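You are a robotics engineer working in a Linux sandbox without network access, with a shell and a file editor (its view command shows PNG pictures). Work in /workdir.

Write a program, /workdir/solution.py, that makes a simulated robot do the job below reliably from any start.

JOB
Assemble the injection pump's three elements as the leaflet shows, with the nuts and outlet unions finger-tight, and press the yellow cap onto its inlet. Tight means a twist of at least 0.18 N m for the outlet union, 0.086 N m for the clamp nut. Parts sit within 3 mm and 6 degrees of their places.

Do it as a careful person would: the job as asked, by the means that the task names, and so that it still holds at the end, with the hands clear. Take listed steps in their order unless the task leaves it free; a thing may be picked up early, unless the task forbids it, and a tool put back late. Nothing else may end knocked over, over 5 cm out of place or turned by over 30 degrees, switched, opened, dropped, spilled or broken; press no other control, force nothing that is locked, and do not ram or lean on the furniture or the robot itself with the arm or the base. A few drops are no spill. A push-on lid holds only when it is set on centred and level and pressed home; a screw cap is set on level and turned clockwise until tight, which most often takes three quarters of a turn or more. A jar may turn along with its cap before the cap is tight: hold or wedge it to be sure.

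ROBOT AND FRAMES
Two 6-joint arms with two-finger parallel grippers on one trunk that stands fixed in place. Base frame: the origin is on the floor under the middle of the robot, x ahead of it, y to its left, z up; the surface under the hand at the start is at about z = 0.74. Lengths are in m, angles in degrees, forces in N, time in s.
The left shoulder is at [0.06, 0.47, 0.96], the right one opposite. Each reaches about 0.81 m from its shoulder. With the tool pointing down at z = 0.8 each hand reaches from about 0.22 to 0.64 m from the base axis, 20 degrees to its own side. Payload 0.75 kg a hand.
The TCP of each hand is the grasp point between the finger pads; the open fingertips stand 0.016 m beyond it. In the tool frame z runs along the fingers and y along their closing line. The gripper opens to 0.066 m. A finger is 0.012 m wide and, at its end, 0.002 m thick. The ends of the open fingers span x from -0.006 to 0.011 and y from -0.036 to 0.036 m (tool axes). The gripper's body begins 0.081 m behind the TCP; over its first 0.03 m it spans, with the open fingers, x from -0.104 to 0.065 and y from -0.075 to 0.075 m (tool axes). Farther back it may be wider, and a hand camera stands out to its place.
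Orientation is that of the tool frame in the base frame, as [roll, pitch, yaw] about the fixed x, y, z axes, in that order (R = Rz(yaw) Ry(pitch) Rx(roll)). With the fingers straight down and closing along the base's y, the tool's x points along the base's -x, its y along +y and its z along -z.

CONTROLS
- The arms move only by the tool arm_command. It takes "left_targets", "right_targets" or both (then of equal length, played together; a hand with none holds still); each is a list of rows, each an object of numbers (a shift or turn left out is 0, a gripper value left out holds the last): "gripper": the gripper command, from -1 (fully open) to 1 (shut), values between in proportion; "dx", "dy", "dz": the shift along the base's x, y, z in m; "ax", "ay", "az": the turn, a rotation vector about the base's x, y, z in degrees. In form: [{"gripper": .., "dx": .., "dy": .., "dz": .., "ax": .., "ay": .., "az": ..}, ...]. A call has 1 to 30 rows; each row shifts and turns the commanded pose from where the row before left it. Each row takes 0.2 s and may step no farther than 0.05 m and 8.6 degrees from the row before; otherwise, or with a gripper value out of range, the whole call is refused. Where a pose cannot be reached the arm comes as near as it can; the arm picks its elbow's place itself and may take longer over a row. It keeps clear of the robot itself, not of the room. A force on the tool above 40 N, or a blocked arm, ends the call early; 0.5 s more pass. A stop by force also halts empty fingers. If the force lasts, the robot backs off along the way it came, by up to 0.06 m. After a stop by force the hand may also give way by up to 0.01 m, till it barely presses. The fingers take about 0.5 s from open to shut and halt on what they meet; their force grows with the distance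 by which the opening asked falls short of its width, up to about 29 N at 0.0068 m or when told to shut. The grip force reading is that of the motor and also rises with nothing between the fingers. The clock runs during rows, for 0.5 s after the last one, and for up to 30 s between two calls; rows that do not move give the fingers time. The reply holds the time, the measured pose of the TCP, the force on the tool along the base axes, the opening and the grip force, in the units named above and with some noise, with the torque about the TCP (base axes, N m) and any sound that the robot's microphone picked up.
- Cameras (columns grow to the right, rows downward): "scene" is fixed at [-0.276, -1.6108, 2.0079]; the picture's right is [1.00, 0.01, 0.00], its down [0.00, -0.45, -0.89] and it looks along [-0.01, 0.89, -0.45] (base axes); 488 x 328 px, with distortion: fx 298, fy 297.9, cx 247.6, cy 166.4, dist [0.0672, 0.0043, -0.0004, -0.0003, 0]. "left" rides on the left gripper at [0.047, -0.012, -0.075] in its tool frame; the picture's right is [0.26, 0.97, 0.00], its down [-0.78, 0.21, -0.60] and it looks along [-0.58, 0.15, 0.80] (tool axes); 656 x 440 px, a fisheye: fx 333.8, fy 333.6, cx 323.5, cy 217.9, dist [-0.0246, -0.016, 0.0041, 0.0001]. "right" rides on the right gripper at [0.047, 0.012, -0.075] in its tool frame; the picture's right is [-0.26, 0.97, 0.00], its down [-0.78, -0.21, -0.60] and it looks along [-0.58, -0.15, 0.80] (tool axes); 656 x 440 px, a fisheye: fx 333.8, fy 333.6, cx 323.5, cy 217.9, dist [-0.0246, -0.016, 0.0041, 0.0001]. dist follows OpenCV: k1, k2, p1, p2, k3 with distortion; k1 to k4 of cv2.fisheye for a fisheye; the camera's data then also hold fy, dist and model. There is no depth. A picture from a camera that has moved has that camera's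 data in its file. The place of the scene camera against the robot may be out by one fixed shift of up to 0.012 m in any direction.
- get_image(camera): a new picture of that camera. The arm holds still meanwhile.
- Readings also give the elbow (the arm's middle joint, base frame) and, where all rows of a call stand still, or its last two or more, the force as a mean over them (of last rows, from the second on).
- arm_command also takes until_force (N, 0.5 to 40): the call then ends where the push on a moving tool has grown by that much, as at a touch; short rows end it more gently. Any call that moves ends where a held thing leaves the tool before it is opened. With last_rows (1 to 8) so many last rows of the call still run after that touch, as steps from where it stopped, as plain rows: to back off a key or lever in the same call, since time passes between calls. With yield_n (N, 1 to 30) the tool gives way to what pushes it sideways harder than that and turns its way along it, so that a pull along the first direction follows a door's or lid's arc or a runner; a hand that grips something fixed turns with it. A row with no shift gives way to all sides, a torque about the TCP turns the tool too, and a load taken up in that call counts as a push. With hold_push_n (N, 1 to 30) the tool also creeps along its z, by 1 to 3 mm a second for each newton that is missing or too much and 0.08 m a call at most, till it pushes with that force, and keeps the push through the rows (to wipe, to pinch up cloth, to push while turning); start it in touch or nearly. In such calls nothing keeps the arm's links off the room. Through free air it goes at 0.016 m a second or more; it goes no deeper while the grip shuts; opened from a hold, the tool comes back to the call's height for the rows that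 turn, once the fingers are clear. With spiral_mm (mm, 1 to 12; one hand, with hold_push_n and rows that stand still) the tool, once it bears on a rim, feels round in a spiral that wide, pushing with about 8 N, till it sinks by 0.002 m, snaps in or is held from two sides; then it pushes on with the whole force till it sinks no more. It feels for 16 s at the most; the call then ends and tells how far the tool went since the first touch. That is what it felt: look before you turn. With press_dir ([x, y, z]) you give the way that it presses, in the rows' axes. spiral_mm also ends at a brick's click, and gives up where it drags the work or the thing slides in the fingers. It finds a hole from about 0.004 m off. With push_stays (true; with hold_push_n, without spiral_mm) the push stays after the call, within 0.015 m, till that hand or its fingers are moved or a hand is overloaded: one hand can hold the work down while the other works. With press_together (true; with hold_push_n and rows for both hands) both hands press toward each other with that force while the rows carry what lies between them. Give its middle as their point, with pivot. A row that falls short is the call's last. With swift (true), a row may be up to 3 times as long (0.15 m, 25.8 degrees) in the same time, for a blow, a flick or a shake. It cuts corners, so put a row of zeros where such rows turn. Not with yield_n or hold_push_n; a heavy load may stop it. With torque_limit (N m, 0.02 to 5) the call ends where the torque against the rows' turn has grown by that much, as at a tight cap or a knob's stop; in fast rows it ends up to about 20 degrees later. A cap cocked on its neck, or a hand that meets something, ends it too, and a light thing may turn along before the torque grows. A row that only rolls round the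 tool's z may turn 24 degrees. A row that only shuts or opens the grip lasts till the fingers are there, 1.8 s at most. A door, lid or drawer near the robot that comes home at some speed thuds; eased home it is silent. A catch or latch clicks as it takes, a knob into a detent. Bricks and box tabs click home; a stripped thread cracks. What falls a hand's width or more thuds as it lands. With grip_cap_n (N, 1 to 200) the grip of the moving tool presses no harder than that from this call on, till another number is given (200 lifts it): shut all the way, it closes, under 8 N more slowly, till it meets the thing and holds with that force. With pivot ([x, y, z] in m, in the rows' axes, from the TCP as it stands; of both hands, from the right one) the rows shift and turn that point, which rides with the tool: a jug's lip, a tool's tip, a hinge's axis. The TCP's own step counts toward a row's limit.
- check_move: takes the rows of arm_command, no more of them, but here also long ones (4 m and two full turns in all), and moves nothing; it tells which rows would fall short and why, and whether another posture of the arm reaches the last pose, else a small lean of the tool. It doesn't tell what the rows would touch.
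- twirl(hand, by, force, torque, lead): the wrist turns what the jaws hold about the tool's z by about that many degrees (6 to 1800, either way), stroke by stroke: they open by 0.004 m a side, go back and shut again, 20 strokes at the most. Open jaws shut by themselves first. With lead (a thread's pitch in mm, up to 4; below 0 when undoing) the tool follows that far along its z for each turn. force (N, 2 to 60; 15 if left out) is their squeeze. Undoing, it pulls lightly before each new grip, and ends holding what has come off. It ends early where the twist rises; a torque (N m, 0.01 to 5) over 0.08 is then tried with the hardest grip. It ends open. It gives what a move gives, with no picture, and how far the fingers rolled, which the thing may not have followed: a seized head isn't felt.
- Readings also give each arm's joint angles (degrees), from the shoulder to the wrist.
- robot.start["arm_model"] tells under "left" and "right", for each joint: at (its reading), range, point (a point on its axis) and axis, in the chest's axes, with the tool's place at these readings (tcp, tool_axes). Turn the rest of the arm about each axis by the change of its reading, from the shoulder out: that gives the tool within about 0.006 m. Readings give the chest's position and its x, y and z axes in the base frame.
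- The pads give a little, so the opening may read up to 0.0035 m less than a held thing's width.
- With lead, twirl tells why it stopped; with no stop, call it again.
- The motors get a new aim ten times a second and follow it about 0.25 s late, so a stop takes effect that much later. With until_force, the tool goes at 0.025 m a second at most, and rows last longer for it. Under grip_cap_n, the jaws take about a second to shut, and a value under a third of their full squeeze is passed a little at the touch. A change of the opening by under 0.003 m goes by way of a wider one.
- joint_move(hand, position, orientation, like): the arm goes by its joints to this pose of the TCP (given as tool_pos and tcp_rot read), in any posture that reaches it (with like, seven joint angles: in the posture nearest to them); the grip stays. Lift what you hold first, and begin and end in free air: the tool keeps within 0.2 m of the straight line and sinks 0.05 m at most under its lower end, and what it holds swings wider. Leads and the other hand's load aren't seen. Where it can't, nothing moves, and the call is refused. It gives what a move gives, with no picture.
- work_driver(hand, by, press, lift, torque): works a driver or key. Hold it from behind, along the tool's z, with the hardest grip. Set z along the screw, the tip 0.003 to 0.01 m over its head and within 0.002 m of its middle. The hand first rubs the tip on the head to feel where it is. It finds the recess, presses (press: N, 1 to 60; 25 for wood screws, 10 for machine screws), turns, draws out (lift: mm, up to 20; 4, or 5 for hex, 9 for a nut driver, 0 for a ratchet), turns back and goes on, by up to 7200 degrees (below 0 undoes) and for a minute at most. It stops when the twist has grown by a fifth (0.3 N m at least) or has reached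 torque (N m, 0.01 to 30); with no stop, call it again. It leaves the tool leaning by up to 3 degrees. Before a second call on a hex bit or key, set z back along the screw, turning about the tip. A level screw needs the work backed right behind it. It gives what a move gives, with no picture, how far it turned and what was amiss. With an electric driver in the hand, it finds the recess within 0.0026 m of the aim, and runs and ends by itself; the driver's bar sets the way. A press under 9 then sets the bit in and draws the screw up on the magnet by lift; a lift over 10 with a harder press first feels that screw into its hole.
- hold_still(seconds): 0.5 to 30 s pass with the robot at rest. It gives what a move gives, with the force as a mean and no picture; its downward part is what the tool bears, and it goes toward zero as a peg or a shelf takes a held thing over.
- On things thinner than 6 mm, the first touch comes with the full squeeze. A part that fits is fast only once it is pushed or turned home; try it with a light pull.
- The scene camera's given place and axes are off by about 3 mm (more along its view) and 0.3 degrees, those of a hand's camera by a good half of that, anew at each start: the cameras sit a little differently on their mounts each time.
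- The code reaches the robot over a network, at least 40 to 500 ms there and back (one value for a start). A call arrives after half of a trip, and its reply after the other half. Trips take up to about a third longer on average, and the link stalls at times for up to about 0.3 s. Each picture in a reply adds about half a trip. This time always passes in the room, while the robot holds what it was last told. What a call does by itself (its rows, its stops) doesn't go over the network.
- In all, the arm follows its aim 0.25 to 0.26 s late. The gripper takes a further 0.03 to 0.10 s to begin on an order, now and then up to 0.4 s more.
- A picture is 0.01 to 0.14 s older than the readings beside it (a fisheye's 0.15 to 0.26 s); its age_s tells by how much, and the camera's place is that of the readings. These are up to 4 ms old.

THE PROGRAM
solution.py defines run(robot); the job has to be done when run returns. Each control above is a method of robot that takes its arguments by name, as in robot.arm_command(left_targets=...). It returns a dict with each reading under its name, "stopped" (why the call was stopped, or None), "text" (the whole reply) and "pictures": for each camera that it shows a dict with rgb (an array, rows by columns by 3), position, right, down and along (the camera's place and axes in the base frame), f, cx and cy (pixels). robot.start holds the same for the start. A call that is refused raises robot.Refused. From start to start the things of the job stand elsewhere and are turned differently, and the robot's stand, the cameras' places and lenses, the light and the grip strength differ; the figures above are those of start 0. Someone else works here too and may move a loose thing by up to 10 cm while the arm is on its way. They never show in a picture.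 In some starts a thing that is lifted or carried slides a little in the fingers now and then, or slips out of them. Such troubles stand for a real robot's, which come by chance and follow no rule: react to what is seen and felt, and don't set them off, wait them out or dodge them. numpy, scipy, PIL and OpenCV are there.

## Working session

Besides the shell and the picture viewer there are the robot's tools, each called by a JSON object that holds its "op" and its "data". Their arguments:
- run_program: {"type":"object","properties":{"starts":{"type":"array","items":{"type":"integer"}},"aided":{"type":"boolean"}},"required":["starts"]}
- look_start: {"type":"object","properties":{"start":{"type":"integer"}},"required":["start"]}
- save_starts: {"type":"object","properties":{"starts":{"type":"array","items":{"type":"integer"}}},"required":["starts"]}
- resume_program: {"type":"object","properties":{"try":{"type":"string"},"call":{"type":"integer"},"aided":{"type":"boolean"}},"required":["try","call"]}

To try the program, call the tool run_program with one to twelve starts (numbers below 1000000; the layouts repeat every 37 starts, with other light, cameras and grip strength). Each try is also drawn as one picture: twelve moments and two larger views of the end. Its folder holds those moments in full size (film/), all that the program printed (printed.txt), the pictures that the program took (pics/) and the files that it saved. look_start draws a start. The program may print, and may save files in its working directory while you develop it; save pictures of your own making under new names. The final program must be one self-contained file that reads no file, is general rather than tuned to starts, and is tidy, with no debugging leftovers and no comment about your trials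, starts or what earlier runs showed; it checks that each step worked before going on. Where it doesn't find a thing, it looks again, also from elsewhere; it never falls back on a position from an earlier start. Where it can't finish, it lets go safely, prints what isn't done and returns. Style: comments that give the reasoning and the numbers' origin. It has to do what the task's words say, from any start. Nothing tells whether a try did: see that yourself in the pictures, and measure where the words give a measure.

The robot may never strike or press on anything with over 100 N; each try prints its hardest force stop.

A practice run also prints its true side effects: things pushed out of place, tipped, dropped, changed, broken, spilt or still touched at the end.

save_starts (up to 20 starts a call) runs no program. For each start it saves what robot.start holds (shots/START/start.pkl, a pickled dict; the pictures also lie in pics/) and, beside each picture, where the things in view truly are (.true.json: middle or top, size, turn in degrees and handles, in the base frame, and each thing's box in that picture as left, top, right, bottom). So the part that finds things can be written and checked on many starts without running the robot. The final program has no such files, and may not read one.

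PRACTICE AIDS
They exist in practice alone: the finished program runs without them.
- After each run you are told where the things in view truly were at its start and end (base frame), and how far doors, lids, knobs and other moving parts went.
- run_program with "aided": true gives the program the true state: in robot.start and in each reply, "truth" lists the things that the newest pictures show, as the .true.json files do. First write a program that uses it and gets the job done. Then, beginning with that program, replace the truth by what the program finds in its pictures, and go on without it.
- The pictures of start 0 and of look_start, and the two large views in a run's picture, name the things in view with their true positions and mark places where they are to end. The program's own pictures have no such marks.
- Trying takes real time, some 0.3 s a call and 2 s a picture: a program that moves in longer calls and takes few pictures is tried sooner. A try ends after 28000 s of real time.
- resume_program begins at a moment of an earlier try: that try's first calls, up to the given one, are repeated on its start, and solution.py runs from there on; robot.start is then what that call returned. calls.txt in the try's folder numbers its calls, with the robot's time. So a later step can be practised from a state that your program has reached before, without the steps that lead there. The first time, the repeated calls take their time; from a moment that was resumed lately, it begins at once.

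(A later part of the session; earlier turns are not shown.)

```bash
cd /workdir; cat src/40_calib.py src/42_search.py
```

```text
# ---------------------------------------------------------------- finding the pump, and calibrating on it

def spot_pump(view, expected=None):
    """The pump in a picture from a camera that is only roughly calibrated, or None.

    On a map of the level of its top face, the bores are three dark discs in a bright row."""
    cell, level = 2 * MM, TABLE + PUMP_HEIGHT
    offsets = np.arange(-150, 151) * cell
    grid = np.stack(np.broadcast_arrays(view.camera[0, 3] + offsets[:, None], view.camera[1, 3] + offsets, level), -1)
    pixels = view.project(grid)
    grey, shown = view.sample(view.smooth, pixels).mean(-1), view.shows(pixels).astype(np.float32)
    radius = np.hypot(*np.mgrid[-10:11, -10:11]) * cell

    def mean(low, high):
        kernel = np.float32((radius >= low) & (radius < high))
        return cv2.filter2D(grey * shown, -1, kernel) / (cv2.filter2D(shown, -1, kernel) + 0.05 * kernel.sum())

    darkness = (mean(15 * MM, 20 * MM) - mean(0, 10 * MM)) * shown
    guesses = []
    for yaw, scale in itertools.product(np.arange(0, 180, 4) * DEG, (0.92, 1.0, 1.08)):
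        step = rot_z(yaw)[:2, 1] * ELEMENTS[2] * MM * scale / cell
        row = np.minimum.reduce([cv2.warpAffine(darkness, np.c_[np.eye(2), k * step[::-1]], darkness.shape)
                                 for k in (-1, 0, 1)])
        spot = np.unravel_index(row.argmax(), row.shape)
        # A row that looks longer than it is lies nearer to the camera.
        guesses.append((row[spot], view.camera[:3, 3] + (grid[spot] - view.camera[:3, 3]) / scale, yaw))
    starts = [pose(place, rot_z(yaw + half)) for _, place, yaw in sorted(guesses, key=lambda guess: -guess[0])[:3]
              for half in (0, np.pi)]
    if expected is not None:
        # Closer than the bores are to each other, so that the row cannot be taken one bore off.
        starts = [start for start in starts if np.linalg.norm(gap(start, expected) / np.repeat([0.04, 0.4], 3)) < 1]
        starts.append(expected)
    fits = [Fit([view], PUMP, start, firm(10 * MM, 4 * DEG), reaches=(12, 8, 5, 3, 2, 2)) for start in starts]
    # The top face is symmetric; the name plate and the inlet add evidence for the right way round.
    best = max(fits, key=lambda fit: (fit.match - 0.35) * fit.count)
    return best if best.sure(0.55, 250) else None


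class Calibration:
    """Both arms' errors and the pump's pose, solved together from all sightings of the pump."""

    # Standard errors of an arm: the task gives 2 to 6 degrees at the tool, most of it in the wrist.
    ARM = np.r_[[0.7 * DEG] * 3, [2.5 * DEG] * 3, [1.5 * MM] * 3, [0.7 * MM] * 3, [0.1 * DEG] * 3]
    # The pump stands level on the table, anywhere and turned any way.
    STAND = np.array([1, 1, 3 * MM, 0.05 * DEG, 0.05 * DEG, 1])

    def __init__(self, arms):
        self.arms, self.sightings, self.pump = list(arms), [], None

    def add(self, arm, view, fit):
        seen = inverse(view.camera) @ fit.pose
        if self.pump is None:
            self.pump = pose([*fit.pose[:2, 3], TABLE + PUMP_HEIGHT], rot_z(yaw_of(fit.pose)))
        # The camera's pose is off by some 0.2 mm and 0.04 degrees that the errors do not explain.
        lever = np.eye(6)
        lever[:3, 3:] = np.cross(np.eye(3), fit.pose[:3, 3] - view.camera[:3, 3]).T
        spread = 2 * np.linalg.inv(fit.information + np.eye(6)) + lever @ np.linalg.inv(firm(0.2 * MM, 0.04 * DEG)) @ lever.T
        self.sightings.append([arm, view.q, seen, np.linalg.cholesky(np.linalg.inv(spread)).T, None])

    def solve(self, afresh=False):
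        """Gauss-Newton steps that give less weight to sightings far from the rest."""
        spreads = np.r_[self.ARM, self.ARM, self.STAND]
        for _ in range(5):
            level = pose([*self.pump[:2, 3], TABLE + PUMP_HEIGHT], rot_z(yaw_of(self.pump)))
            rows = [np.diag(1 / spreads)]
            misses = [np.r_[self.arms[0].errors, self.arms[1].errors, gap(self.pump, level)] / spreads]
            for sighting in self.sightings:
                arm, q, seen, whiten, slope = sighting
                here = arm.tool_at(q, arm.errors) @ arm.mount @ seen
                if afresh or slope is None:
                    slope = sighting[4] = np.array([gap(arm.tool_at(q, arm.errors + d) @ arm.mount @ seen, here)
                                                    for d in np.eye(15) * 1e-5]).T / 1e-5
                miss = whiten @ gap(here, self.pump)
                weight = (1 + miss @ miss / 12) ** -0.5
                row = np.zeros((6, 36))
                row[:, 15 * self.arms.index(arm):][:, :15], row[:, 30:] = slope, -np.eye(6)
                rows.append(weight * whiten @ row)
                misses.append(weight * miss)
            step = -np.linalg.lstsq(np.vstack(rows), np.concatenate(misses), rcond=None)[0]
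            for arm, part in zip(self.arms, (step[:15], step[15:30])):
                arm.errors = arm.errors + part
            self.pump = nudge(self.pump, step[30:])


# ---------------------------------------------------------------- finding the parts

WAYS = 8        # edge directions told apart


def edge_maps(view):
    """Per edge direction, how clearly (in per cent) such an edge runs through or next to each pixel."""
    dx, dy = (cv2.Sobel(view.smooth, -1, *order, scale=1 / 8) for order in ((1, 0), (0, 1)))
    xx, xy, yy = (dx * dx).mean(2), (dx * dy).mean(2), (dy * dy).mean(2)
    maps = []
    for angle in np.arange(WAYS) * np.pi / WAYS:
        across = xx * np.sin(angle) ** 2 - xy * np.sin(2 * angle) + yy * np.cos(angle) ** 2
        maps.append(cv2.GaussianBlur(np.float32((across / (xx + yy + 3.0 ** 2)) ** 3), (0, 0), 0.7))
    # Clutter answers in all directions at once, which must not count.
    return np.int8(np.rint(100 * (np.array(maps) - np.mean(maps, 0))))


def edge_evidence(view, maps, pixels, runs):
    """Summed answer of the edge maps at these edge points, and how many of them are in sight."""
    column, row = np.moveaxis(np.clip(np.rint(pixels).astype(int), 0, np.array(maps.shape[:0:-1]) - 1), -1, 0)
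    way = np.rint(np.arctan2(runs[..., 1], runs[..., 0]) * WAYS / np.pi).astype(int) % WAYS
    shown = view.clear[row, column]
    return np.array([(maps[way, row, column] * shown).sum(-1) / 100, shown.sum(-1)]) / pixels.shape[-2]


def round_evidence(view, maps, shape, places):
    """Evidence for a round shape standing at each place; its outline only depends on the view's slope."""
    middle = np.mean([max(prism.high for prism in shape), min(prism.low for prism in shape)]) * UP
    back = view.camera[:3, 3] - places - middle
    toward = back * [1, 1, 0] / (np.linalg.norm(back[:, :2], axis=1)[:, None] + 1e-9)
    anchors = view.project(places + middle)
    scale = np.stack([view.project(places + middle + MM * axis) - anchors
                      for axis in (toward, np.cross(UP, toward), UP)], 1) / MM
    slopes = np.rint(np.arcsin(back[:, 2] / np.linalg.norm(back, axis=1)) / (8 * DEG)) * 8 * DEG
    evidence = np.zeros((2, len(places)))
    for slope in np.unique(slopes):
        chosen = slopes == slope
        points, tangents = visible_edges(shape, middle + 0.25 * np.array([np.cos(slope), 0, np.sin(slope)]), 3 * MM)
        evidence[:, chosen] = edge_evidence(view, maps, anchors[chosen, None] + (points - middle) @ scale[chosen],
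                                            tangents @ scale[chosen])
    return evidence


class Part:
    def __init__(self, kind, placed):
        self.kind, self.pose = kind, placed


STANDING = firm([3 * MM, 3 * MM, 1 * MM], 0.2 * DEG, 6 * DEG)      # what is known of a part just spotted


class Scan:
    """A search of the table in a set of views."""

    CELL = 2.5 * MM

    def __init__(self, views, pump, low=(0.28, -0.58), high=(0.76, 0.58)):
        self.views, self.maps = views, {view: edge_maps(view) for view in views}
        self.busy = {view: cv2.blur(np.uint8(maps.max(0)), (17, 17)) for view, maps in self.maps.items()}
        axes = [np.arange(a, b, self.CELL) for a, b in zip(low, high)]
        self.grid = np.stack(np.meshgrid(*axes, [TABLE], indexing='ij'), -1)[:, :, 0]
        self.others = [(PUMP_BODY, pump)]
        self.free = np.ones(self.grid.shape[:2], bool)
        self.exclude(PUMP_BODY, pump)

    def exclude(self, prisms, placed):
        flat = apply(inverse(placed), self.grid) * [1, 1, 0]
        for prism in prisms:
            self.free &= prism.distance(flat + prism.low * UP) > 5 * MM

    def evidence(self, kind, places):
        """How much each place looks like the foot of a standing part, over all views that show it."""
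        total = np.zeros((2, len(places)))
        middles = places + 0.6 * kind.height * UP
        for view in self.views:
            eye = view.camera[:3, 3]
            distance = np.linalg.norm(middles - eye, axis=1)
            near = np.flatnonzero(distance < 0.4)
            pixels = view.project(middles[near])
            seen, busy = view.shows(pixels), view.sample(self.busy[view], pixels) > 6
            plain, chosen = near[seen & ~busy], near[seen & busy]       # plain table needs no closer look
            for prisms, placed in self.others:
                chosen = chosen[~hidden_by(prisms, placed, middles[chosen], eye)]
            weight = (0.25 / distance) ** 2
            total[1, plain] += weight[plain]
            total[:, chosen] += weight[chosen] * round_evidence(view, self.maps[view], kind.sign, places[chosen])
        return total[0] / (total[1] + 0.5)

    def best_turn(self, views, kind, place):
        """The pose at this place whose turn suits the edges in the views best."""
        def evidence(placed):
            total = np.zeros(2)
            for view in views:
                _, pixels, normals = edge_rows(view, kind.shape + kind.holder, placed)
                if len(pixels):
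                    total += edge_evidence(view, self.maps[view], pixels, normals[:, ::-1] * [1, -1]) * len(pixels)
            return total[0] / (total[1] + 20)

        turns = np.arange(0, max(kind.period, DEG), max(2.5 * MM / kind.radius, 2 * DEG))
        return max((pose(place, rot_z(yaw)) for yaw in turns), key=evidence)

    def find(self, kind, count):
        """Up to count parts of a kind, the most convincing first."""
        score = np.zeros(self.free.shape)
        score[self.free] = self.evidence(kind, self.grid[self.free] + kind.rest * UP)
        peaks = np.argwhere((score == cv2.dilate(score, np.ones((7, 7)))) & (score > 0.07))
        rated = []
        for peak in map(tuple, peaks[np.argsort(-score[tuple(peaks.T)])][:count + 5]):
            place = self.grid[peak] + kind.rest * UP
            middle = place + 0.6 * kind.height * UP
            views = sorted((view for view in self.views if view.shows(view.project(middle[None]))[0]),
                           key=lambda view: np.linalg.norm(view.camera[:3, 3] - middle))[:3]
            if views and colour_suits(views, kind, pose(place)):
                fit = Fit(views, kind.shape + kind.holder, self.best_turn(views[:2], kind, place), STANDING,
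                          self.others, reaches=(4, 3, 2))
                if fit.sure(0.42, 15):
                    rated.append((fit.match + score[peak], fit.pose, peak))
        found = []
        for _, placed, peak in sorted(rated, key=lambda entry: -entry[0]):
            if self.free[peak] and len(found) < count:
                found.append(Part(kind, placed))
                self.exclude(kind.shape + kind.holder, placed)
        return found


def tint(views, kind, placed):
    """Warmth (red against blue) and brightness of a part, as logarithms relative to the table."""
    ring = along_ring((0, 0), 0.33 * kind.width, 0, 1)[0]
    points = apply(placed, np.vstack([ring + share * kind.height * UP for share in (0.6, 0.85)]))
    colours = [np.zeros((0, 3))]
    for view in views:
        pixels = view.project(points)
        colours.append(np.log((view.sample(view.smooth, pixels)[view.shows(pixels)] + 8) / (view.table_colour() + 8)))
    red, green, blue = np.vstack(colours).T
    return (np.percentile(red - blue, 100 if kind is CAP else 50), np.median(green)) if len(red) else (np.nan, np.nan)


def colour_suits(views, kind, placed):
    values = tint(views, kind, placed)
    return bool(((kind.look[:, 0] < values) & (values < kind.look[:, 1])).all())
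```

```bash
cd /workdir; cat src/50_bench.py src/55_plan.py
```

```text
# ---------------------------------------------------------------- the bench: what stands where, and ways between

def room(points, bodies, enough):
    """Per set of points (last axes: points, xyz), the distance to the table or the nearest body, up to enough."""
    flat = points.reshape(-1, 3)
    least = np.minimum(flat[:, 2] - TABLE, enough)
    lowest, low, high = flat[:, 2].min(), flat[:, :2].min(0), flat[:, :2].max(0)
    for prisms, placed in bodies:
        for prism in prisms:
            if isinstance(prism, Mark) or placed[2, 3] + prism.high + enough < lowest:
                continue
            middle, reach = placed[:2, :2] @ prism.at + placed[:2, 3], prism.extent + enough
            if np.all((low - reach < middle) & (middle < high + reach)):
                near = np.flatnonzero(flat[:, 2] < placed[2, 3] + prism.high + enough)
                near = near[np.abs(flat[near, :2] - middle).max(1) < reach]
                least[near] = np.minimum(least[near], prism.distance(apply(inverse(placed), flat[near])))
    return least.reshape(points.shape[:-1]).min(-1)


def comfortable(q):
    """Whether a posture keeps off the joint stops, the straight elbow and the straight wrist."""
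    return q is not None and bool(np.all((q > np.radians([-160, -95, 33, -165, 12, -165]))
                                         & (q < np.radians([160, 67, 170, 165, 120, 165]))))


def facing(target, heading, lean, roll, distance):
    """A tool pose from which the camera sees the target just below the fingertips."""
    axes = leaning(heading, lean) @ rot_z(roll)
    return pose(target - axes @ (distance * rot_y(-18 * DEG)[:, 2] + [0.047, 0, -0.075]), axes)


class Bench:
    """What the robot knows of the table, and moves that keep clear of it all."""

    def __init__(self, robot):
        self.arms = {hand: Arm(robot, hand) for hand in HANDS}
        self.calibration = Calibration(self.arms.values())
        self.loose, self.racks = [], []
        self.built = []                 # parts on the pump, with poses in the pump's frame
        self.assembly = PUMP            # the pump with these, as one shape
        self.focus = np.array([0.5, 0, TABLE])      # where the work last was, and a search begins

    @property
    def pump(self):
        return self.calibration.pump

    def add_built(self, part):
        """Only parts that fit snugly give edges to go by; the others are just in the way."""
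        self.built.append(part)
        self.assembly = self.assembly + [prism.moved(part.pose, plain=part.kind not in (BARREL, SEAT))
                                         for prism in part.kind.shape]

    def bodies(self, but=None):
        return (([] if self.pump is None else [(self.assembly, self.pump)]) + self.racks
                + [(part.kind.shape, part.pose) for part in self.loose if part is not but])

    def room_along(self, arm, tools, opening):
        points = gripper_points(round(opening, 3))
        if arm.held:
            points = np.vstack([points, apply(arm.held.pose, arm.held.kind.points)])
        return room(np.array([apply(tool, points) for tool in tools]), self.bodies(), 30 * MM)

    def use(self, hand):
        """The arm of this hand, once the other one is out of its way."""
        self.park(self.other(self.arms[hand]))
        return self.arms[hand]

    def other(self, arm):
        return self.arms[HANDS[arm.hand == 'left']]

    def park(self, arm):
        if not arm.parked:
            self.travel(arm, pose(SHOULDER[arm.hand] * [0, 0.9, 0] + [0.28, 0, TABLE + 0.29], leaning(0, 0)))
            arm.parked = True

    def travel(self, arm, tool, opening=None):
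        """Swing to a pose by the joints, in as high an arc as it takes to clear everything."""
        goal, start, arcs = arm.path_for([tool])[0], arm.q, []
        for rise in np.array([0, 3, 6, 10, 15, 21, 28]) * DEG:
            share = eased(int((np.abs(goal - start).max() + 2 * rise) / (6 * DEG)) + 4)[:, None]
            across = share ** 2 * (3 - 2 * share) if rise else share
            path = start + across * (goal - start) - rise * np.sin(np.pi * share) * np.eye(6)[1]
            tools = [arm.tool_at(q, arm.errors) for q in np.vstack([start, path])]
            free = self.room_along(arm, tools, max(arm.width, opening or 0))
            places = np.array([each[:3, 3] for each in tools])
            # 25 mm of room for the arm's lag, except near the ends, where it moves slowly.
            needed = np.minimum.reduce([free[end] - 2 * MM + 0.2 * np.linalg.norm(places - places[end], axis=1)
                                        for end in (0, -1)])
            arcs.append(((free - np.minimum(needed, 25 * MM)).min(), path))
            if arcs[-1][0] >= 0:
                break
        spare, path = max(arcs, key=lambda arc: arc[0])
        higher = lifted(arm.tool, 50 * MM)
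        if spare < 0 and higher[2, 3] < TABLE + 0.2 and comfortable(arm.joints_for(higher)):
            arm.glide(higher)
            return self.travel(arm, tool, opening)
        note('travel short of room', spare / MM) if spare < 0 else None
        arm.opening, arm.trim = arm.opening if opening is None else opening, np.zeros(6)
        arm.follow(path)

    def survey_poses(self, hand, shifted=False):
        """Views from 0.2 m over the arm's side of the table: high enough for the tallest thing."""
        side = -MIRROR[hand]
        spots = [(0.38, 0.22, 0), (0.38, 0.39, 0), (0.48, 0.39, 5), (0.58, 0.39, 12), (0.58, 0.22, 15), (0.48, 0.21, 5)]
        if shifted:
            spots = [(0.33, 0.08, 0), (0.33, 0.3, 0), (0.42, 0.49, 0), (0.56, 0.48, 10), (0.62, 0.31, 20), (0.52, 0.3, 5)]
        return [pose([x, side * y, TABLE + 0.21], leaning(0, lean * DEG)) for x, y, lean in spots]

    def pictures(self, arm, tools):
        views = []
        for tool in tools:
            self.travel(arm, tool, FULL_OPENING)
            views.append(arm.look())
        return views

    def sight_pump(self, arm, view):
        """Calibrate on one more picture of the bare pump."""
        view.camera = arm.tool_at(view.q, arm.errors) @ arm.mount
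        fit = spot_pump(view, self.pump)
        if fit:
            self.calibration.add(arm, view, fit)
            self.calibration.solve(afresh=True)
        return bool(fit)

    def calibrate(self, hand):
        """Survey one side of the table and calibrate that arm on the pump. Gives the survey's views."""
        arm, side = self.use(hand), -MIRROR[hand]
        views = self.pictures(arm, self.survey_poses(hand))
        if not arm.measure_mount(views):
            views += self.pictures(arm, self.survey_poses(hand, shifted=True))
            arm.measure_mount(views)
        views += self.pictures(arm, [pose([0.38, 0.07 * side, TABLE + 0.23], leaning(0, 0))])
        for x, y, heading in ((0.47, 0.1, -15), (0.4, 0.05, -30), (0.5, 0.25, -10), (0.45, -0.02, -45)):
            if self.pump is None:
                tool = pose([x, y * side, TABLE + 0.28], leaning(heading * side * DEG, 27 * DEG))
                self.sight_pump(arm, self.pictures(arm, [tool])[0])
        if self.pump is None:
            raise Trouble('the pump was not found')
        # Widely different wrist postures tell the joints' offsets apart.
        middle, missed, seen = self.pump[:3, 3], [], 0
        for swing, lean, roll in ((0, 35, -35), (28, 44, 0), (-18, 46, -10), (-25, 38, 30), (15, 38, 30), (10, 42, -20)):
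            tool = facing(middle, bearing(hand, middle) + side * swing * DEG, lean * DEG, side * roll * DEG, 0.215)
            if seen < 4 and comfortable(arm.joints_for(tool)):
                missed += self.pictures(arm, [tool])
                # A picture that gave nothing may do so now that the camera's pose is known better.
                left = [view for view in missed[::-1] if not self.sight_pump(arm, view)]
                seen, missed = seen + len(missed) - len(left), left
        if seen < 3:
            raise Trouble('the %s arm could not be calibrated on the pump' % hand)
        return views

    def survey(self):
        views = {hand: self.calibrate(hand) for hand in HANDS}
        for hand, arm in self.arms.items():
            for view in views[hand]:
                view.camera = arm.tool_at(view.q, arm.errors) @ arm.mount
        self.search(views['left'] + views['right'])

    def missing(self):
        """Per kind, how many parts are unaccounted for."""
        known = self.loose + self.built + [arm.held for arm in self.arms.values() if arm.held]
        counts = {kind: kind.count - sum(part.kind is kind for part in known) for kind in KINDS}
        return {kind: count for kind, count in counts.items() if count > 0}

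    def search(self, views):
        scan = Scan(views, self.pump)
        for prisms, placed in [(part.kind.shape + part.kind.holder, part.pose) for part in self.loose]:
            scan.exclude(prisms, placed)
        for kind, count in self.missing().items():
            for part in scan.find(kind, count):
                note('found', kind.name, part.pose[:3, 3] / MM) if self.built else None
                self.loose.append(part)
                if kind.holder:
                    self.racks.append((kind.holder, part.pose))

    def hunt(self, near):
        """Look for what is missing, in ever more pictures, beginning with those nearest to a point."""
        posts = [(hand, tool) for hand in HANDS for tool in self.survey_poses(hand) + self.survey_poses(hand, True)]
        posts.sort(key=lambda post: np.linalg.norm(post[1][:2, 3] - near[:2] - [0.02, 0]))
        views = []
        for batch in (posts[:4], posts[4:12], posts[12:]):
            if self.missing():
                for hand, tool in sorted(batch, key=lambda post: post[0]):
                    views += self.pictures(self.use(hand), [tool])
                self.search(views)


# ---------------------------------------------------------------- choosing how to grip

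SPARE = 14 * MM         # how much wider than a part the jaws open
STAND_OFF = 65 * MM     # from here the camera sees a part whole, just below the fingertips
STROKE = 60 * DEG       # from one pair of a hexagon's flats to the next

# grip: the tool's pose in the part's frame. heading: the tool's at the goal, None where the part's turn is set.
Plan = collections.namedtuple('Plan', 'merit arm part grip lean heading')


def best(plans):
    return max(plans, key=lambda plan: plan.merit, default=Plan(-np.inf, *[None] * 5))


def pinch(kind, placed, axes):
    """The tool pose with these axes whose pads hold a part at its grip height."""
    return pose(apply(placed, kind.grip * UP) - axes @ PAD, axes)


def backed(tool, distance):
    return tool @ pose((0, 0, -distance))


def upright(placed):
    return pose(placed[:3, 3], rot_z(yaw_of(placed)))


def heading_of(tool):
    return np.arctan2(-tool[0, 1], tool[1, 1])


def plate_grips():
    """Grips across the plate between two of its holes, each with what speaks against it.

    The hand leans along the plate, and a little to the side to keep the shoulder off its stop."""
    for offset, lean, side in itertools.product((-22, -25), (46, 42, 50), (12, 8, 16, 20)):
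        grip = pose((0, offset * MM, PLATE.grip), rot_y(-side * DEG) @ leaning(90 * DEG, lean * DEG)) @ pose(-PAD)
        yield grip, (abs(offset + 22) + abs(lean - 46) + abs(side - 12)) / 3


class Planner(Bench):
    """Rates ways to pick a part up and put it down."""

    def clearance(self, tools, opening, but=None):
        points = gripper_points(round(opening, 3))
        return room(np.array([apply(tool, points) for tool in tools]), self.bodies(but), 8 * MM).min()

    def merit(self, arm, tools, opening, but=None):
        """How good a set of poses is: room for the gripper up to 8 mm, and elbow and wrist well bent."""
        joints = list(itertools.takewhile(comfortable, map(arm.joints_for, tools)))
        if len(joints) < len(tools):
            return -np.inf
        return (self.clearance(tools, opening, but) / MM + min(min(q[2] for q in joints) / DEG - 50, 0) / 5
                + min(min(q[4] for q in joints) / DEG - 30, 0) / 8)

    def rate(self, arm, part, tool, rise=45 * MM, sweep=0):
        """Merit of a grip, with the ways there and away and with a sweep round the part's axis."""
        pad = pose(apply(tool, PAD))
        tools = [tool, backed(tool, 20 * MM), backed(tool, STAND_OFF), lifted(tool, rise)]
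        tools += [pad @ pose(axes=rot_z(share * sweep)) @ inverse(pad) @ tool
                  for share in (-0.5, -0.25, 0.25, 0.5) if sweep]
        swing = wrap(heading_of(tool) - bearing(arm.hand, tool[:3, 3])) * (part.kind is not PLATE)
        return self.merit(arm, tools, part.kind.width + SPARE, part) - abs(swing) / (40 * DEG)

    def picks(self, arm, part, lean, anyhow):
        """Tool poses that pick a part up, each with what speaks against it.

        The jaws should meet a hexagon's flats. Just to move it, a union's collar or nipple will do as well."""
        kind, ahead = part.kind, bearing(arm.hand, part.pose[:3, 3])
        around = ahead + np.arange(-100, 101, 12.5) * DEG
        ways = [(0, heading, 0) for heading in around]
        if kind.period == STROKE:
            flats = ahead + wrap(yaw_of(part.pose) - ahead, STROKE) + np.arange(-2, 3) * STROKE
            ways = [(0, heading, 0) for heading in flats]
            if anyhow and kind is UNION:
                ways += [(up * MM, heading, against) for heading in around for up, against in ((10, 2), (23, 4))]
            elif anyhow:
                ways += [(0, heading + askew * DEG, 4) for heading in flats for askew in (-14, 14)]
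        return [(pinch(kind, lifted(part.pose, up), leaning(heading, lean)), against) for up, heading, against in ways]

    def plan(self, arm, part, goal, rise=30 * MM, sweep=0, anyhow=False):
        """The best way for an arm to take a part to a goal. Its merit is below zero if there is no good one."""
        def option(pick, put, against, grip, lean, heading):
            return Plan(min(pick, put) + (pick + put) / 4 - against, arm, part, grip, lean, heading)

        kind, options = part.kind, []
        if kind.keyed:      # of its two like ends, let the one point ahead that needs less turning
            part.pose = part.pose @ pose(axes=rot_z(np.pi * round(wrap(yaw_of(goal) - yaw_of(part.pose)) / np.pi)))
        if kind is PLATE:
            return best(option(self.rate(arm, part, part.pose @ grip), self.rate(arm, part, goal @ grip, rise) + 5,
                               against, grip, 0, None) for grip, against in plate_grips())
        for lean in np.arange(15, 56, 5) * DEG:
            against = lean / (15 * DEG) - 2     # the steeper the camera looks down, the better it sees into holes
            headings = bearing(arm.hand, goal[:3, 3]) + np.arange(-40, 41, 5 if kind.keyed else 10) * DEG
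            tools = [pinch(kind, goal, leaning(heading, lean)) for heading in headings]
            puts = np.array([self.rate(arm, part, tool, rise, sweep) for tool in tools])
            if kind.keyed:
                grips = [(inverse(goal) @ tool, put) for tool, put in zip(tools, puts) if put > -3]
                options += [option(self.rate(arm, part, part.pose @ grip), put, against, grip, lean, None)
                            for grip, put in grips]
            elif puts.max() > -3:
                options += [option(self.rate(arm, part, tool), puts.max(), against + more, inverse(part.pose) @ tool,
                                   lean, headings[puts.argmax()]) for tool, more in self.picks(arm, part, lean, anyhow)]
        return best(options)

    def free_spot(self, but=None):
        """A bare spot on the table in front of the pump, where both arms reach well."""
        def clearance(spot):
            return min([0.09] + [np.linalg.norm(part.pose[:2, 3] - spot[:2, 3]) - part.kind.radius
                                 for part in self.loose if part is not but])

        spots = [pose((x, y, TABLE), self.pump[:3, :3]) for y in (0.02, -0.02, 0.06, -0.07, 0.11, -0.12)
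                 for x in (0.38, 0.35)]
        return upright(max(spots, key=clearance))
```

```bash
cd /workdir; cat src/60_handle.py src/70_job.py
```

```text
# ---------------------------------------------------------------- picking a part up and putting it in

class Place:
    """Where a part belongs, in the pump's frame. Given in mm, kept in m.

    entry: the height above its home at which it can first touch something.
    stop: the height at which it is let go, or at which its thread takes."""

    def __init__(self, kind, x, y, z, entry, stop, pitch=0):
        self.kind, self.pose = kind, pose(np.array([x, y, z]) * MM)
        self.entry, self.stop, self.pitch = entry * MM, stop * MM, pitch * MM
        self.name = kind.name + (' at y = %d mm' % y if kind.count > 1 else '')


def tilt_of(placed):
    return np.arccos(np.clip(placed[2, 2], -1, 1))


class Hands(Planner):
    """The moves that handle one part."""

    def inspect(self, view, part):
        """A loose part's pose, measured anew close up."""
        others = [body for body in self.bodies(part) if body[0] is not part.kind.holder]
        fit = Fit([view], part.kind.shape + part.kind.holder, part.pose, STANDING, others, reaches=(8, 5, 3, 2, 2))
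        note('inspect', gap(fit.pose, part.pose) * U6, fit.match, fit.count, Truth(view, part.kind, fit.pose, self))
        if not fit.sure(0.42, 15):
            self.loose.remove(part)
            raise Trouble('the %s is no longer where it was' % part.kind.name)
        return pose(fit.pose[:3, 3], rot_z(yaw_of(fit.pose if part.kind.period else part.pose)))

    def fetch(self, plan):
        arm, part, kind = self.use(plan.arm.hand), plan.part, plan.part.kind
        note('fetch', arm.hand, kind.name, plan.merit, plan.lean / DEG, (plan.heading or 0) / DEG)
        self.focus = part.pose[:3, 3]
        self.travel(arm, backed(part.pose @ plan.grip, STAND_OFF), kind.width + SPARE)
        part.pose = self.inspect(arm.look(), part)
        tool = part.pose @ plan.grip
        arm.glide(lifted(tool, 1 * MM), 7 * MM)
        arm.hone(tool, PAD, 1.2 * MM, 1.5 * MM)
        arm.rest()
        arm.jaws(0)
        note('closed', arm.width / MM, gap(arm.tool, tool) * U6)
        self.loose.remove(part)
        # The pads give a little, and a union may be gripped by its nipple, which is half as wide.
        if not (0.45 if kind is UNION else 0.72) < arm.width / kind.width < 1.2:
            raise Trouble('the jaws did not close on the %s as they should' % kind.name)
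        held = inverse(arm.tool) @ part.pose
        held[1, 3] -= apply(held, apply(plan.grip, PAD))[1]         # the jaws have centred it
        arm.held = Part(kind, held)
        arm.glide(lifted(arm.tool, 40 * MM), 4 * MM)
        self.in_hand(arm, arm.look())
        return arm

    def in_hand(self, arm, view):
        """Measure the held part. Between the pads it can slide, and swing about their closing line."""
        kind, expected = arm.held.kind, arm.tool @ arm.held.pose
        across, pad = arm.tool[:3, 1], apply(arm.tool, PAD)
        axes = np.c_[np.cross(across, expected[:3, 2]), across, expected[:3, 2]]
        prior = about(np.diag(1 / np.array([1 * MM, 0.25 * MM, 1.5 * MM, 1 * DEG, 2 * DEG, 2 * DEG]) ** 2),
                      axes, pad - expected[:3, 3])
        fit = Fit([view], kind.shape, expected, prior, reaches=(6, 4, 3, 2, 2))
        note('in hand', gap(fit.pose, expected) * U6, fit.match, fit.count, Truth(view, kind, fit.pose, self))
        if fit.match < 0.55:
            slides = [pose(pad + axes @ [x * MM, 0, z * MM], turn(across * swing * DEG)) @ pose(-pad) @ expected
                      for x in (-3, 0, 3) for z in (-8, -4, 0, 4) for swing in (-18, -9, 0, 9, 18)]
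            slid = max((Fit([view], kind.shape, start, prior, reaches=(6, 4, 3, 2)) for start in slides),
                       key=lambda fit: fit.match)
            note('  slid', gap(slid.pose, expected) * U6, slid.match, slid.count)
            fit = slid if slid.match > fit.match + 0.08 else fit
        if fit.sure(0.4, 15):
            arm.held.pose = inverse(arm.tool) @ fit.pose
        return fit.sure(0.4, 15)

    def pump_in(self, view, others=()):
        """The pump's pose as this picture has it, which cancels what is left of the arm's errors here."""
        fit = Fit([view], self.assembly, self.pump, firm(1.5 * MM, 0.15 * DEG), others, reaches=(6, 4, 3, 2))
        note('pump', gap(fit.pose, self.pump) * U6, fit.match, fit.count)
        return fit.pose if fit.sure(0.4, 60) else self.pump

    def watch(self, arm):
        """A picture of the pump's top from the other hand."""
        eye, middle = self.other(arm), self.pump[:3, 3] + 30 * MM * UP
        heading = bearing(eye.hand, middle) - MIRROR[eye.hand] * 15 * DEG
        return self.pictures(eye, [facing(middle, heading, 35 * DEG, 0, 0.24)])[0]

    def gauge(self, arm, place):
        """Measure the held part against the pump. Gives its home, as this arm has to go there."""
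        kind, expected = place.kind, arm.tool @ arm.held.pose
        if kind is PLATE:       # it hides the pump from the hand that holds it
            view = self.watch(arm)
            pump = self.pump_in(view, [(kind.shape, expected)])
            fits = [Fit([view], kind.shape, nudge(expected, np.r_[0, y, z, 0, 0, 0] * MM), firm(2 * MM, 1 * DEG),
                        [(self.assembly, pump)]) for y in (0, -3, 3) for z in (0, -3, 3)]
            fit = max(fits, key=lambda fit: fit.match)
            note('watched', gap(self.pump @ inverse(pump) @ fit.pose, expected) * U6, fit.match, Truth(view, kind, fit.pose, self))
            if not fit.sure(0.4, 100):
                raise Trouble('the plate was not seen above the pump')
            arm.held.pose = inverse(arm.tool) @ self.pump @ inverse(pump) @ fit.pose
            return self.pump @ place.pose
        view = arm.look()
        self.in_hand(arm, view)
        return self.pump_in(view, [(kind.shape, arm.tool @ arm.held.pose)]) @ place.pose

    def holding(self, arm, goal, heading):
        """The tool pose that holds the part upright at a goal: turned as that is, or for this heading."""
        tool = inverse(arm.held.pose)
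        return (goal if heading is None else pose(goal[:3, 3], rot_z(heading - heading_of(tool)))) @ tool

    def set_down(self, arm, spot, heading):
        """Stand the held part on the table."""
        kind, self.focus = arm.held.kind, spot[:3, 3]
        self.travel(arm, lifted(self.holding(arm, spot, heading), 30 * MM))
        self.in_hand(arm, arm.look())
        arm.glide(lifted(self.holding(arm, spot, heading), -2.5 * MM), 4 * MM)
        arm.rest()
        placed = upright(arm.tool @ arm.held.pose)
        note('down', gap(placed, spot) * U6)
        placed[2, 3] = TABLE
        self.let_go(arm, kind)
        self.loose.append(Part(kind, placed))

    def let_go(self, arm, kind):
        arm.rest()
        arm.held = None
        arm.jaws(kind.width + SPARE)
        arm.glide(backed(arm.tool, STAND_OFF))

    def insert(self, arm, place, heading):
        """Lower the held part to its stop. Gives its home as this arm sees it."""
        def tool(height):
            return self.holding(arm, lifted(home, height), heading)

        kind, home = place.kind, self.pump @ place.pose
        self.focus = home[:3, 3]
        self.travel(arm, tool(place.entry + 30 * MM))
        for _ in range(3):
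            arm.glide(tool(place.entry + 8 * MM), 7 * MM)
            home = self.gauge(arm, place)
            if self.clearance([tool(place.stop)], arm.width) < -4 * MM:
                raise Trouble('the %s sits badly in the jaws' % kind.name)
            arm.hone(tool(place.entry + 4 * MM), arm.held.pose[:3, 3], 0.6 * MM, 2 * MM, kind.radius * kind.keyed)
            if self.sink(arm, place, home, tool):
                return home
        raise Trouble('the %s does not go in' % kind.name)

    def sink(self, arm, place, home, tool):
        """Go down in stages, so that a part caught on a rim bears a few newtons only, and rub it free."""
        def height():
            return (arm.tool @ arm.held.pose)[2, 3] - home[2, 3]

        radii, goal, lowest = [1 * MM, 1.7 * MM, 2.4 * MM], place.entry + 1 * MM, place.stop - 2 * MM
        while goal > lowest:
            goal = max(goal - 11 * MM, lowest)
            arm.glide(tool(goal), 2.5 * MM)
            note('  at', goal / MM, gap(arm.tool @ arm.held.pose, home)[:5] * U6[:5])
            while height() > goal + 4.5 * MM:
                if not radii:
                    return False
                self.rub(arm, tool(max(goal - 1 * MM, height() - 6 * MM)), radii.pop(0))
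                arm.glide(tool(goal - 1 * MM), 2.5 * MM)
                note('  rubbed', gap(arm.tool @ arm.held.pose, home)[:5] * U6[:5])
        return True

    def rub(self, arm, tool, radius):
        """Move the held part round in a small circle, turning it a little to and fro."""
        foot = pose(apply(tool, arm.held.pose[:3, 3]))
        twist = min(radius / arm.held.kind.radius, 3 * DEG) * arm.held.kind.keyed
        moves = [pose(radius * rot_z(a)[:, 0], rot_z(twist * np.sin(2.5 * a))) for a in np.arange(12) * 45 * DEG]
        arm.follow(arm.path_for(foot @ move @ inverse(foot) @ tool for move in moves))

    def locate(self, view, place):
        """The part's pose in the pump's frame if it is anywhere between its entry and its home, or None."""
        kind = place.kind
        pump = self.pump_in(view, [(kind.shape, self.pump @ place.pose)])
        others, prior = [(self.assembly, pump)], firm([1 * MM, 1 * MM, 2 * MM], 3 * DEG, 8 * DEG)
        turns = np.arange(4) * STROKE / 4 if kind.period == STROKE else [0]
        fits = [Fit([view], kind.shape, pump @ lifted(place.pose, height) @ pose(axes=rot_z(yaw)), prior, others,
                    reaches=(6, 4, 3, 2))
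                for height in np.arange(0, place.entry + 2 * MM, 3 * MM) for yaw in turns]
        fit = max(fits, key=lambda fit: fit.match * (fit.count >= 15))
        note('locate', gap(inverse(pump) @ fit.pose, place.pose) * U6, fit.match, fit.count, Truth(view, kind, fit.pose, self))
        return inverse(pump) @ fit.pose if fit.sure(0.45, 15) else None

    def swing(self, arm, kind, placed, lean, first, last, rows):
        shares = (eased(rows) + np.linspace(0, 1, rows + 1)[1:]) / 2
        return arm.path_for(pinch(kind, placed, leaning(heading, lean)) for heading in first + (last - first) * shares)

    def stroke(self, arm, kind, placed, lean, heading, share=1.0):
        """Open, swing back to a heading, shut, and turn by a share of a stroke, all in one call."""
        arm.rest()
        back = self.swing(arm, kind, placed, lean, heading_of(arm.tool), heading, 5)
        on = self.swing(arm, kind, placed, lean, heading, heading - share * STROKE, int(1 + 5 * share))
        arm.play([arm.aim] + arm.aims_for(back + back[-1:] * 3 + on),
                 [kind.width + 11 * MM] * 8 + [0] * (len(on) + 1), swift=True)

    def run_down(self, arm, place, home, lean, heading, height):
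        """Turn a nut or union down its thread, flat by flat, from a height. Tells whether it came tight.

        The arm leans too far to use its roll joint, so the whole hand swings round the thread. When the
        part stops, its corners force the jaws apart, which takes the full grip times the length of a flat:
        0.2 N m for the nut and 0.4 N m for the union, twice what is asked."""
        kind, first, stuck = place.kind, heading + STROKE / 2, 0
        for _ in range(int(6 * height / place.pitch) + 14):
            height = max(height - place.pitch / 6, 0)
            placed, thirds = lifted(home, height), height < 0.4 * MM
            self.stroke(arm, kind, placed, lean, first, 1 / 3 if thirds else 1)
            widths = [arm.width]
            torques = [arm.reply[arm.hand + '_torque'][2]]
            for share in (1 / 3, 2 / 3) if thirds else ():
                arm.follow(self.swing(arm, kind, placed, lean, first - share * STROKE,
                                      first - (share + 1 / 3) * STROKE, 4))
                widths.append(arm.width)
                torques.append(arm.reply[arm.hand + '_torque'][2])
            note('~', height / MM, np.array(widths) / MM, np.array(torques) * 100, (apply(arm.tool, PAD)[2] - home[2, 3] - kind.grip) / MM, Truth(arm, kind, home, self))
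            if not 0.85 < min(widths) / kind.width < 1.3:
                return False        # the jaws are not on the hexagon
            stuck = stuck + 1 if np.ptp(widths) > 0.55 * MM else 0
            if stuck == 2:
                return True
        return False


# ---------------------------------------------------------------- the job

# The leaflet's order. The middle union goes first, while its neighbours are not yet in the way.
PLACES = ([Place(BARREL, 0, y, -36, entry=36, stop=0) for y in ELEMENTS]
          + [Place(PLATE, 0, 0, 7, entry=23, stop=5)]
          + [Place(NUT, 0, y, 13, entry=16, stop=8.7, pitch=1.25) for y in STUDS]
          + [Place(SEAT, 0, y, 11, entry=13, stop=5) for y in ELEMENTS]
          + [Place(VALVE, 0, y, 19, entry=14, stop=2) for y in ELEMENTS]
          + [Place(SPRING, 0, y, 40, entry=6, stop=0) for y in ELEMENTS[::-1]]
          + [Place(UNION, 0, y, 17, entry=41, stop=6, pitch=1.5) for y in (0, -50, 50)]
          + [Place(CAP, *INLET, -15, entry=13, stop=5)])


class Job(Hands):
    def bring(self, place):
        """Pick up a part for a place with an arm that can put it there. Gives the plan followed."""
        kind, home = place.kind, self.pump @ place.pose
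        goal = lifted(home, 0 if place.pitch else place.stop)
        rise, sweep = place.entry + 12 * MM, STROKE if place.pitch else 0
        for _ in range(4):
            parts = [part for part in self.loose if part.kind is kind]
            if not parts:
                raise Trouble('no %s was found' % kind.name)
            plan = best(self.plan(arm, part, goal, rise, sweep) for arm in self.arms.values() for part in parts)
            note('plan', plan.merit)
            if plan.merit < 2:
                detour = self.detour(parts)
                if detour.merit > max(plan.merit, 0):
                    self.set_down(self.fetch(detour), self.free_spot(), detour.heading)
                    continue
            if plan.merit < -3:
                break
            self.fetch(plan)
            return plan
        raise Trouble('no %s can be gripped' % kind.name)

    def detour(self, parts):
        """A plan to take one of these parts, or else a neighbour in its way, to the middle of the table."""
        def apart(one, other):
            return np.linalg.norm(one[:2, 3] - other[:2, 3])

        near = sorted((other for other in self.loose if other not in parts and not other.kind.holder),
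                      key=lambda other: min(apart(other.pose, part.pose) for part in parts))
        for chosen in ([part for part in parts if part.kind is not PLATE], near[:1]):
            plan = best(self.plan(arm, part, self.free_spot(part), anyhow=True) for arm in self.arms.values()
                        for part in chosen if apart(part.pose, self.free_spot(part)) > 30 * MM)
            if plan.merit > 0:
                break
        return plan

    def screw(self, arm, place, home, plan):
        """Start the held part on its thread, and turn it until it is tight and seen to be down."""
        kind, height = place.kind, place.stop
        arm.follow(arm.path_for(self.holding(arm, lifted(home, height - 3 * MM), plan.heading - share * STROKE / 2)
                                for share in eased(8)))
        arm.held = None
        for _ in range(4):
            tight = self.run_down(arm, place, home, plan.lean, plan.heading, height)
            self.let_go(arm, kind)
            seen = self.locate(arm.look(), place)
            if seen is None or tight and seen[2, 3] < place.pose[2, 3] + 1.5 * MM:
                return
            height = max(seen[2, 3] - place.pose[2, 3], 0)
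            arm.glide(pinch(kind, lifted(home, height), leaning(plan.heading, plan.lean)), 7 * MM)
        raise Trouble('the %s does not come tight' % kind.name)

    def snap_on(self, arm):
        """Press the cap until it is heard to snap home."""
        for force in (3, 6, 10):
            if 'snap' not in arm.heard:
                arm.press(force)
                note('pressed', force, arm.heard)
        self.let_go(arm, CAP)
        note('heard', arm.heard)
        return arm.heard.rfind('snap') > arm.heard.rfind('pop')

    def confirm(self, arm, place, fast=True):
        """See that a part which was let go sits in its place. One that sits high counts as loose again."""
        kind, seen = place.kind, None
        for look in (lambda: self.watch(arm) if kind is PLATE else arm.look(), lambda: self.step_back(arm, place)):
            seen = self.locate(look(), place)
            if seen is not None and fast and np.linalg.norm(gap(seen, place.pose)[:3]) < 2.8 * MM:
                self.add_built(Part(kind, pose(place.pose[:3, 3], rot_z(yaw_of(seen) * (not kind.keyed)))))
                return
        if seen is not None:
            self.loose.append(Part(kind, upright(self.pump @ seen)))
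        raise Trouble('the %s is not in its place' % kind.name)

    def step_back(self, arm, place):
        """A picture of a place from another side."""
        middle = apply(self.pump @ place.pose, place.kind.height * UP)
        heading = bearing(arm.hand, middle) + MIRROR[arm.hand] * 15 * DEG
        return self.pictures(self.use(arm.hand), [facing(middle, heading, 35 * DEG, 0, 0.19)])[0]

    def attempt(self, place):
        plan = self.bring(place)
        arm, fast = plan.arm, True
        arm.heard = ''
        home = self.insert(arm, place, plan.heading)
        if place.pitch:
            self.screw(arm, place, home, plan)
        elif place.kind is CAP:
            fast = self.snap_on(arm)
        else:
            self.let_go(arm, place.kind)
        self.confirm(arm, place, fast)

    def clear_hands(self):
        """After trouble: put down what is still held, and get the hands away from whatever they were at."""
        for arm in self.arms.values():
            if arm.parked:
                continue
            held, arm.held = arm.held, None
            if held:
                arm.jaws(0)
            if held and arm.width > EMPTY:
                arm.held = held
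            else:
                self.focus = apply(arm.tool, PAD) if held else self.focus
                arm.jaws(min(arm.width + SPARE, FULL_OPENING))
            arm.glide(lifted(arm.tool, 50 * MM) if arm.held else backed(arm.tool, 40 * MM), 4 * MM)
        for arm in self.arms.values():
            if arm.held:
                spot = self.free_spot()
                self.set_down(self.use(arm.hand), spot, bearing(arm.hand, spot[:3, 3]))

    def mount(self, place):
        for again in range(5):
            try:
                if again:
                    self.clear_hands()
                if again or not any(part.kind is place.kind for part in self.loose):
                    self.hunt(self.focus)
                return self.attempt(place)
            except Trouble as trouble:
                print('%s: %s' % (place.name, trouble))
                note_trouble(self)
        raise Trouble('the %s could not be fitted' % place.name)


def run(robot):
    job, places = Job(robot), list(PLACES)
    try:
        job.survey()
        job.hunt(job.focus)
        while places:
            job.mount(places[0])
            places.pop(0)
    except Trouble as trouble:
        print('Stopped: %s. Not done: %s.' % (trouble, ', '.join(place.name for place in places)))
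```

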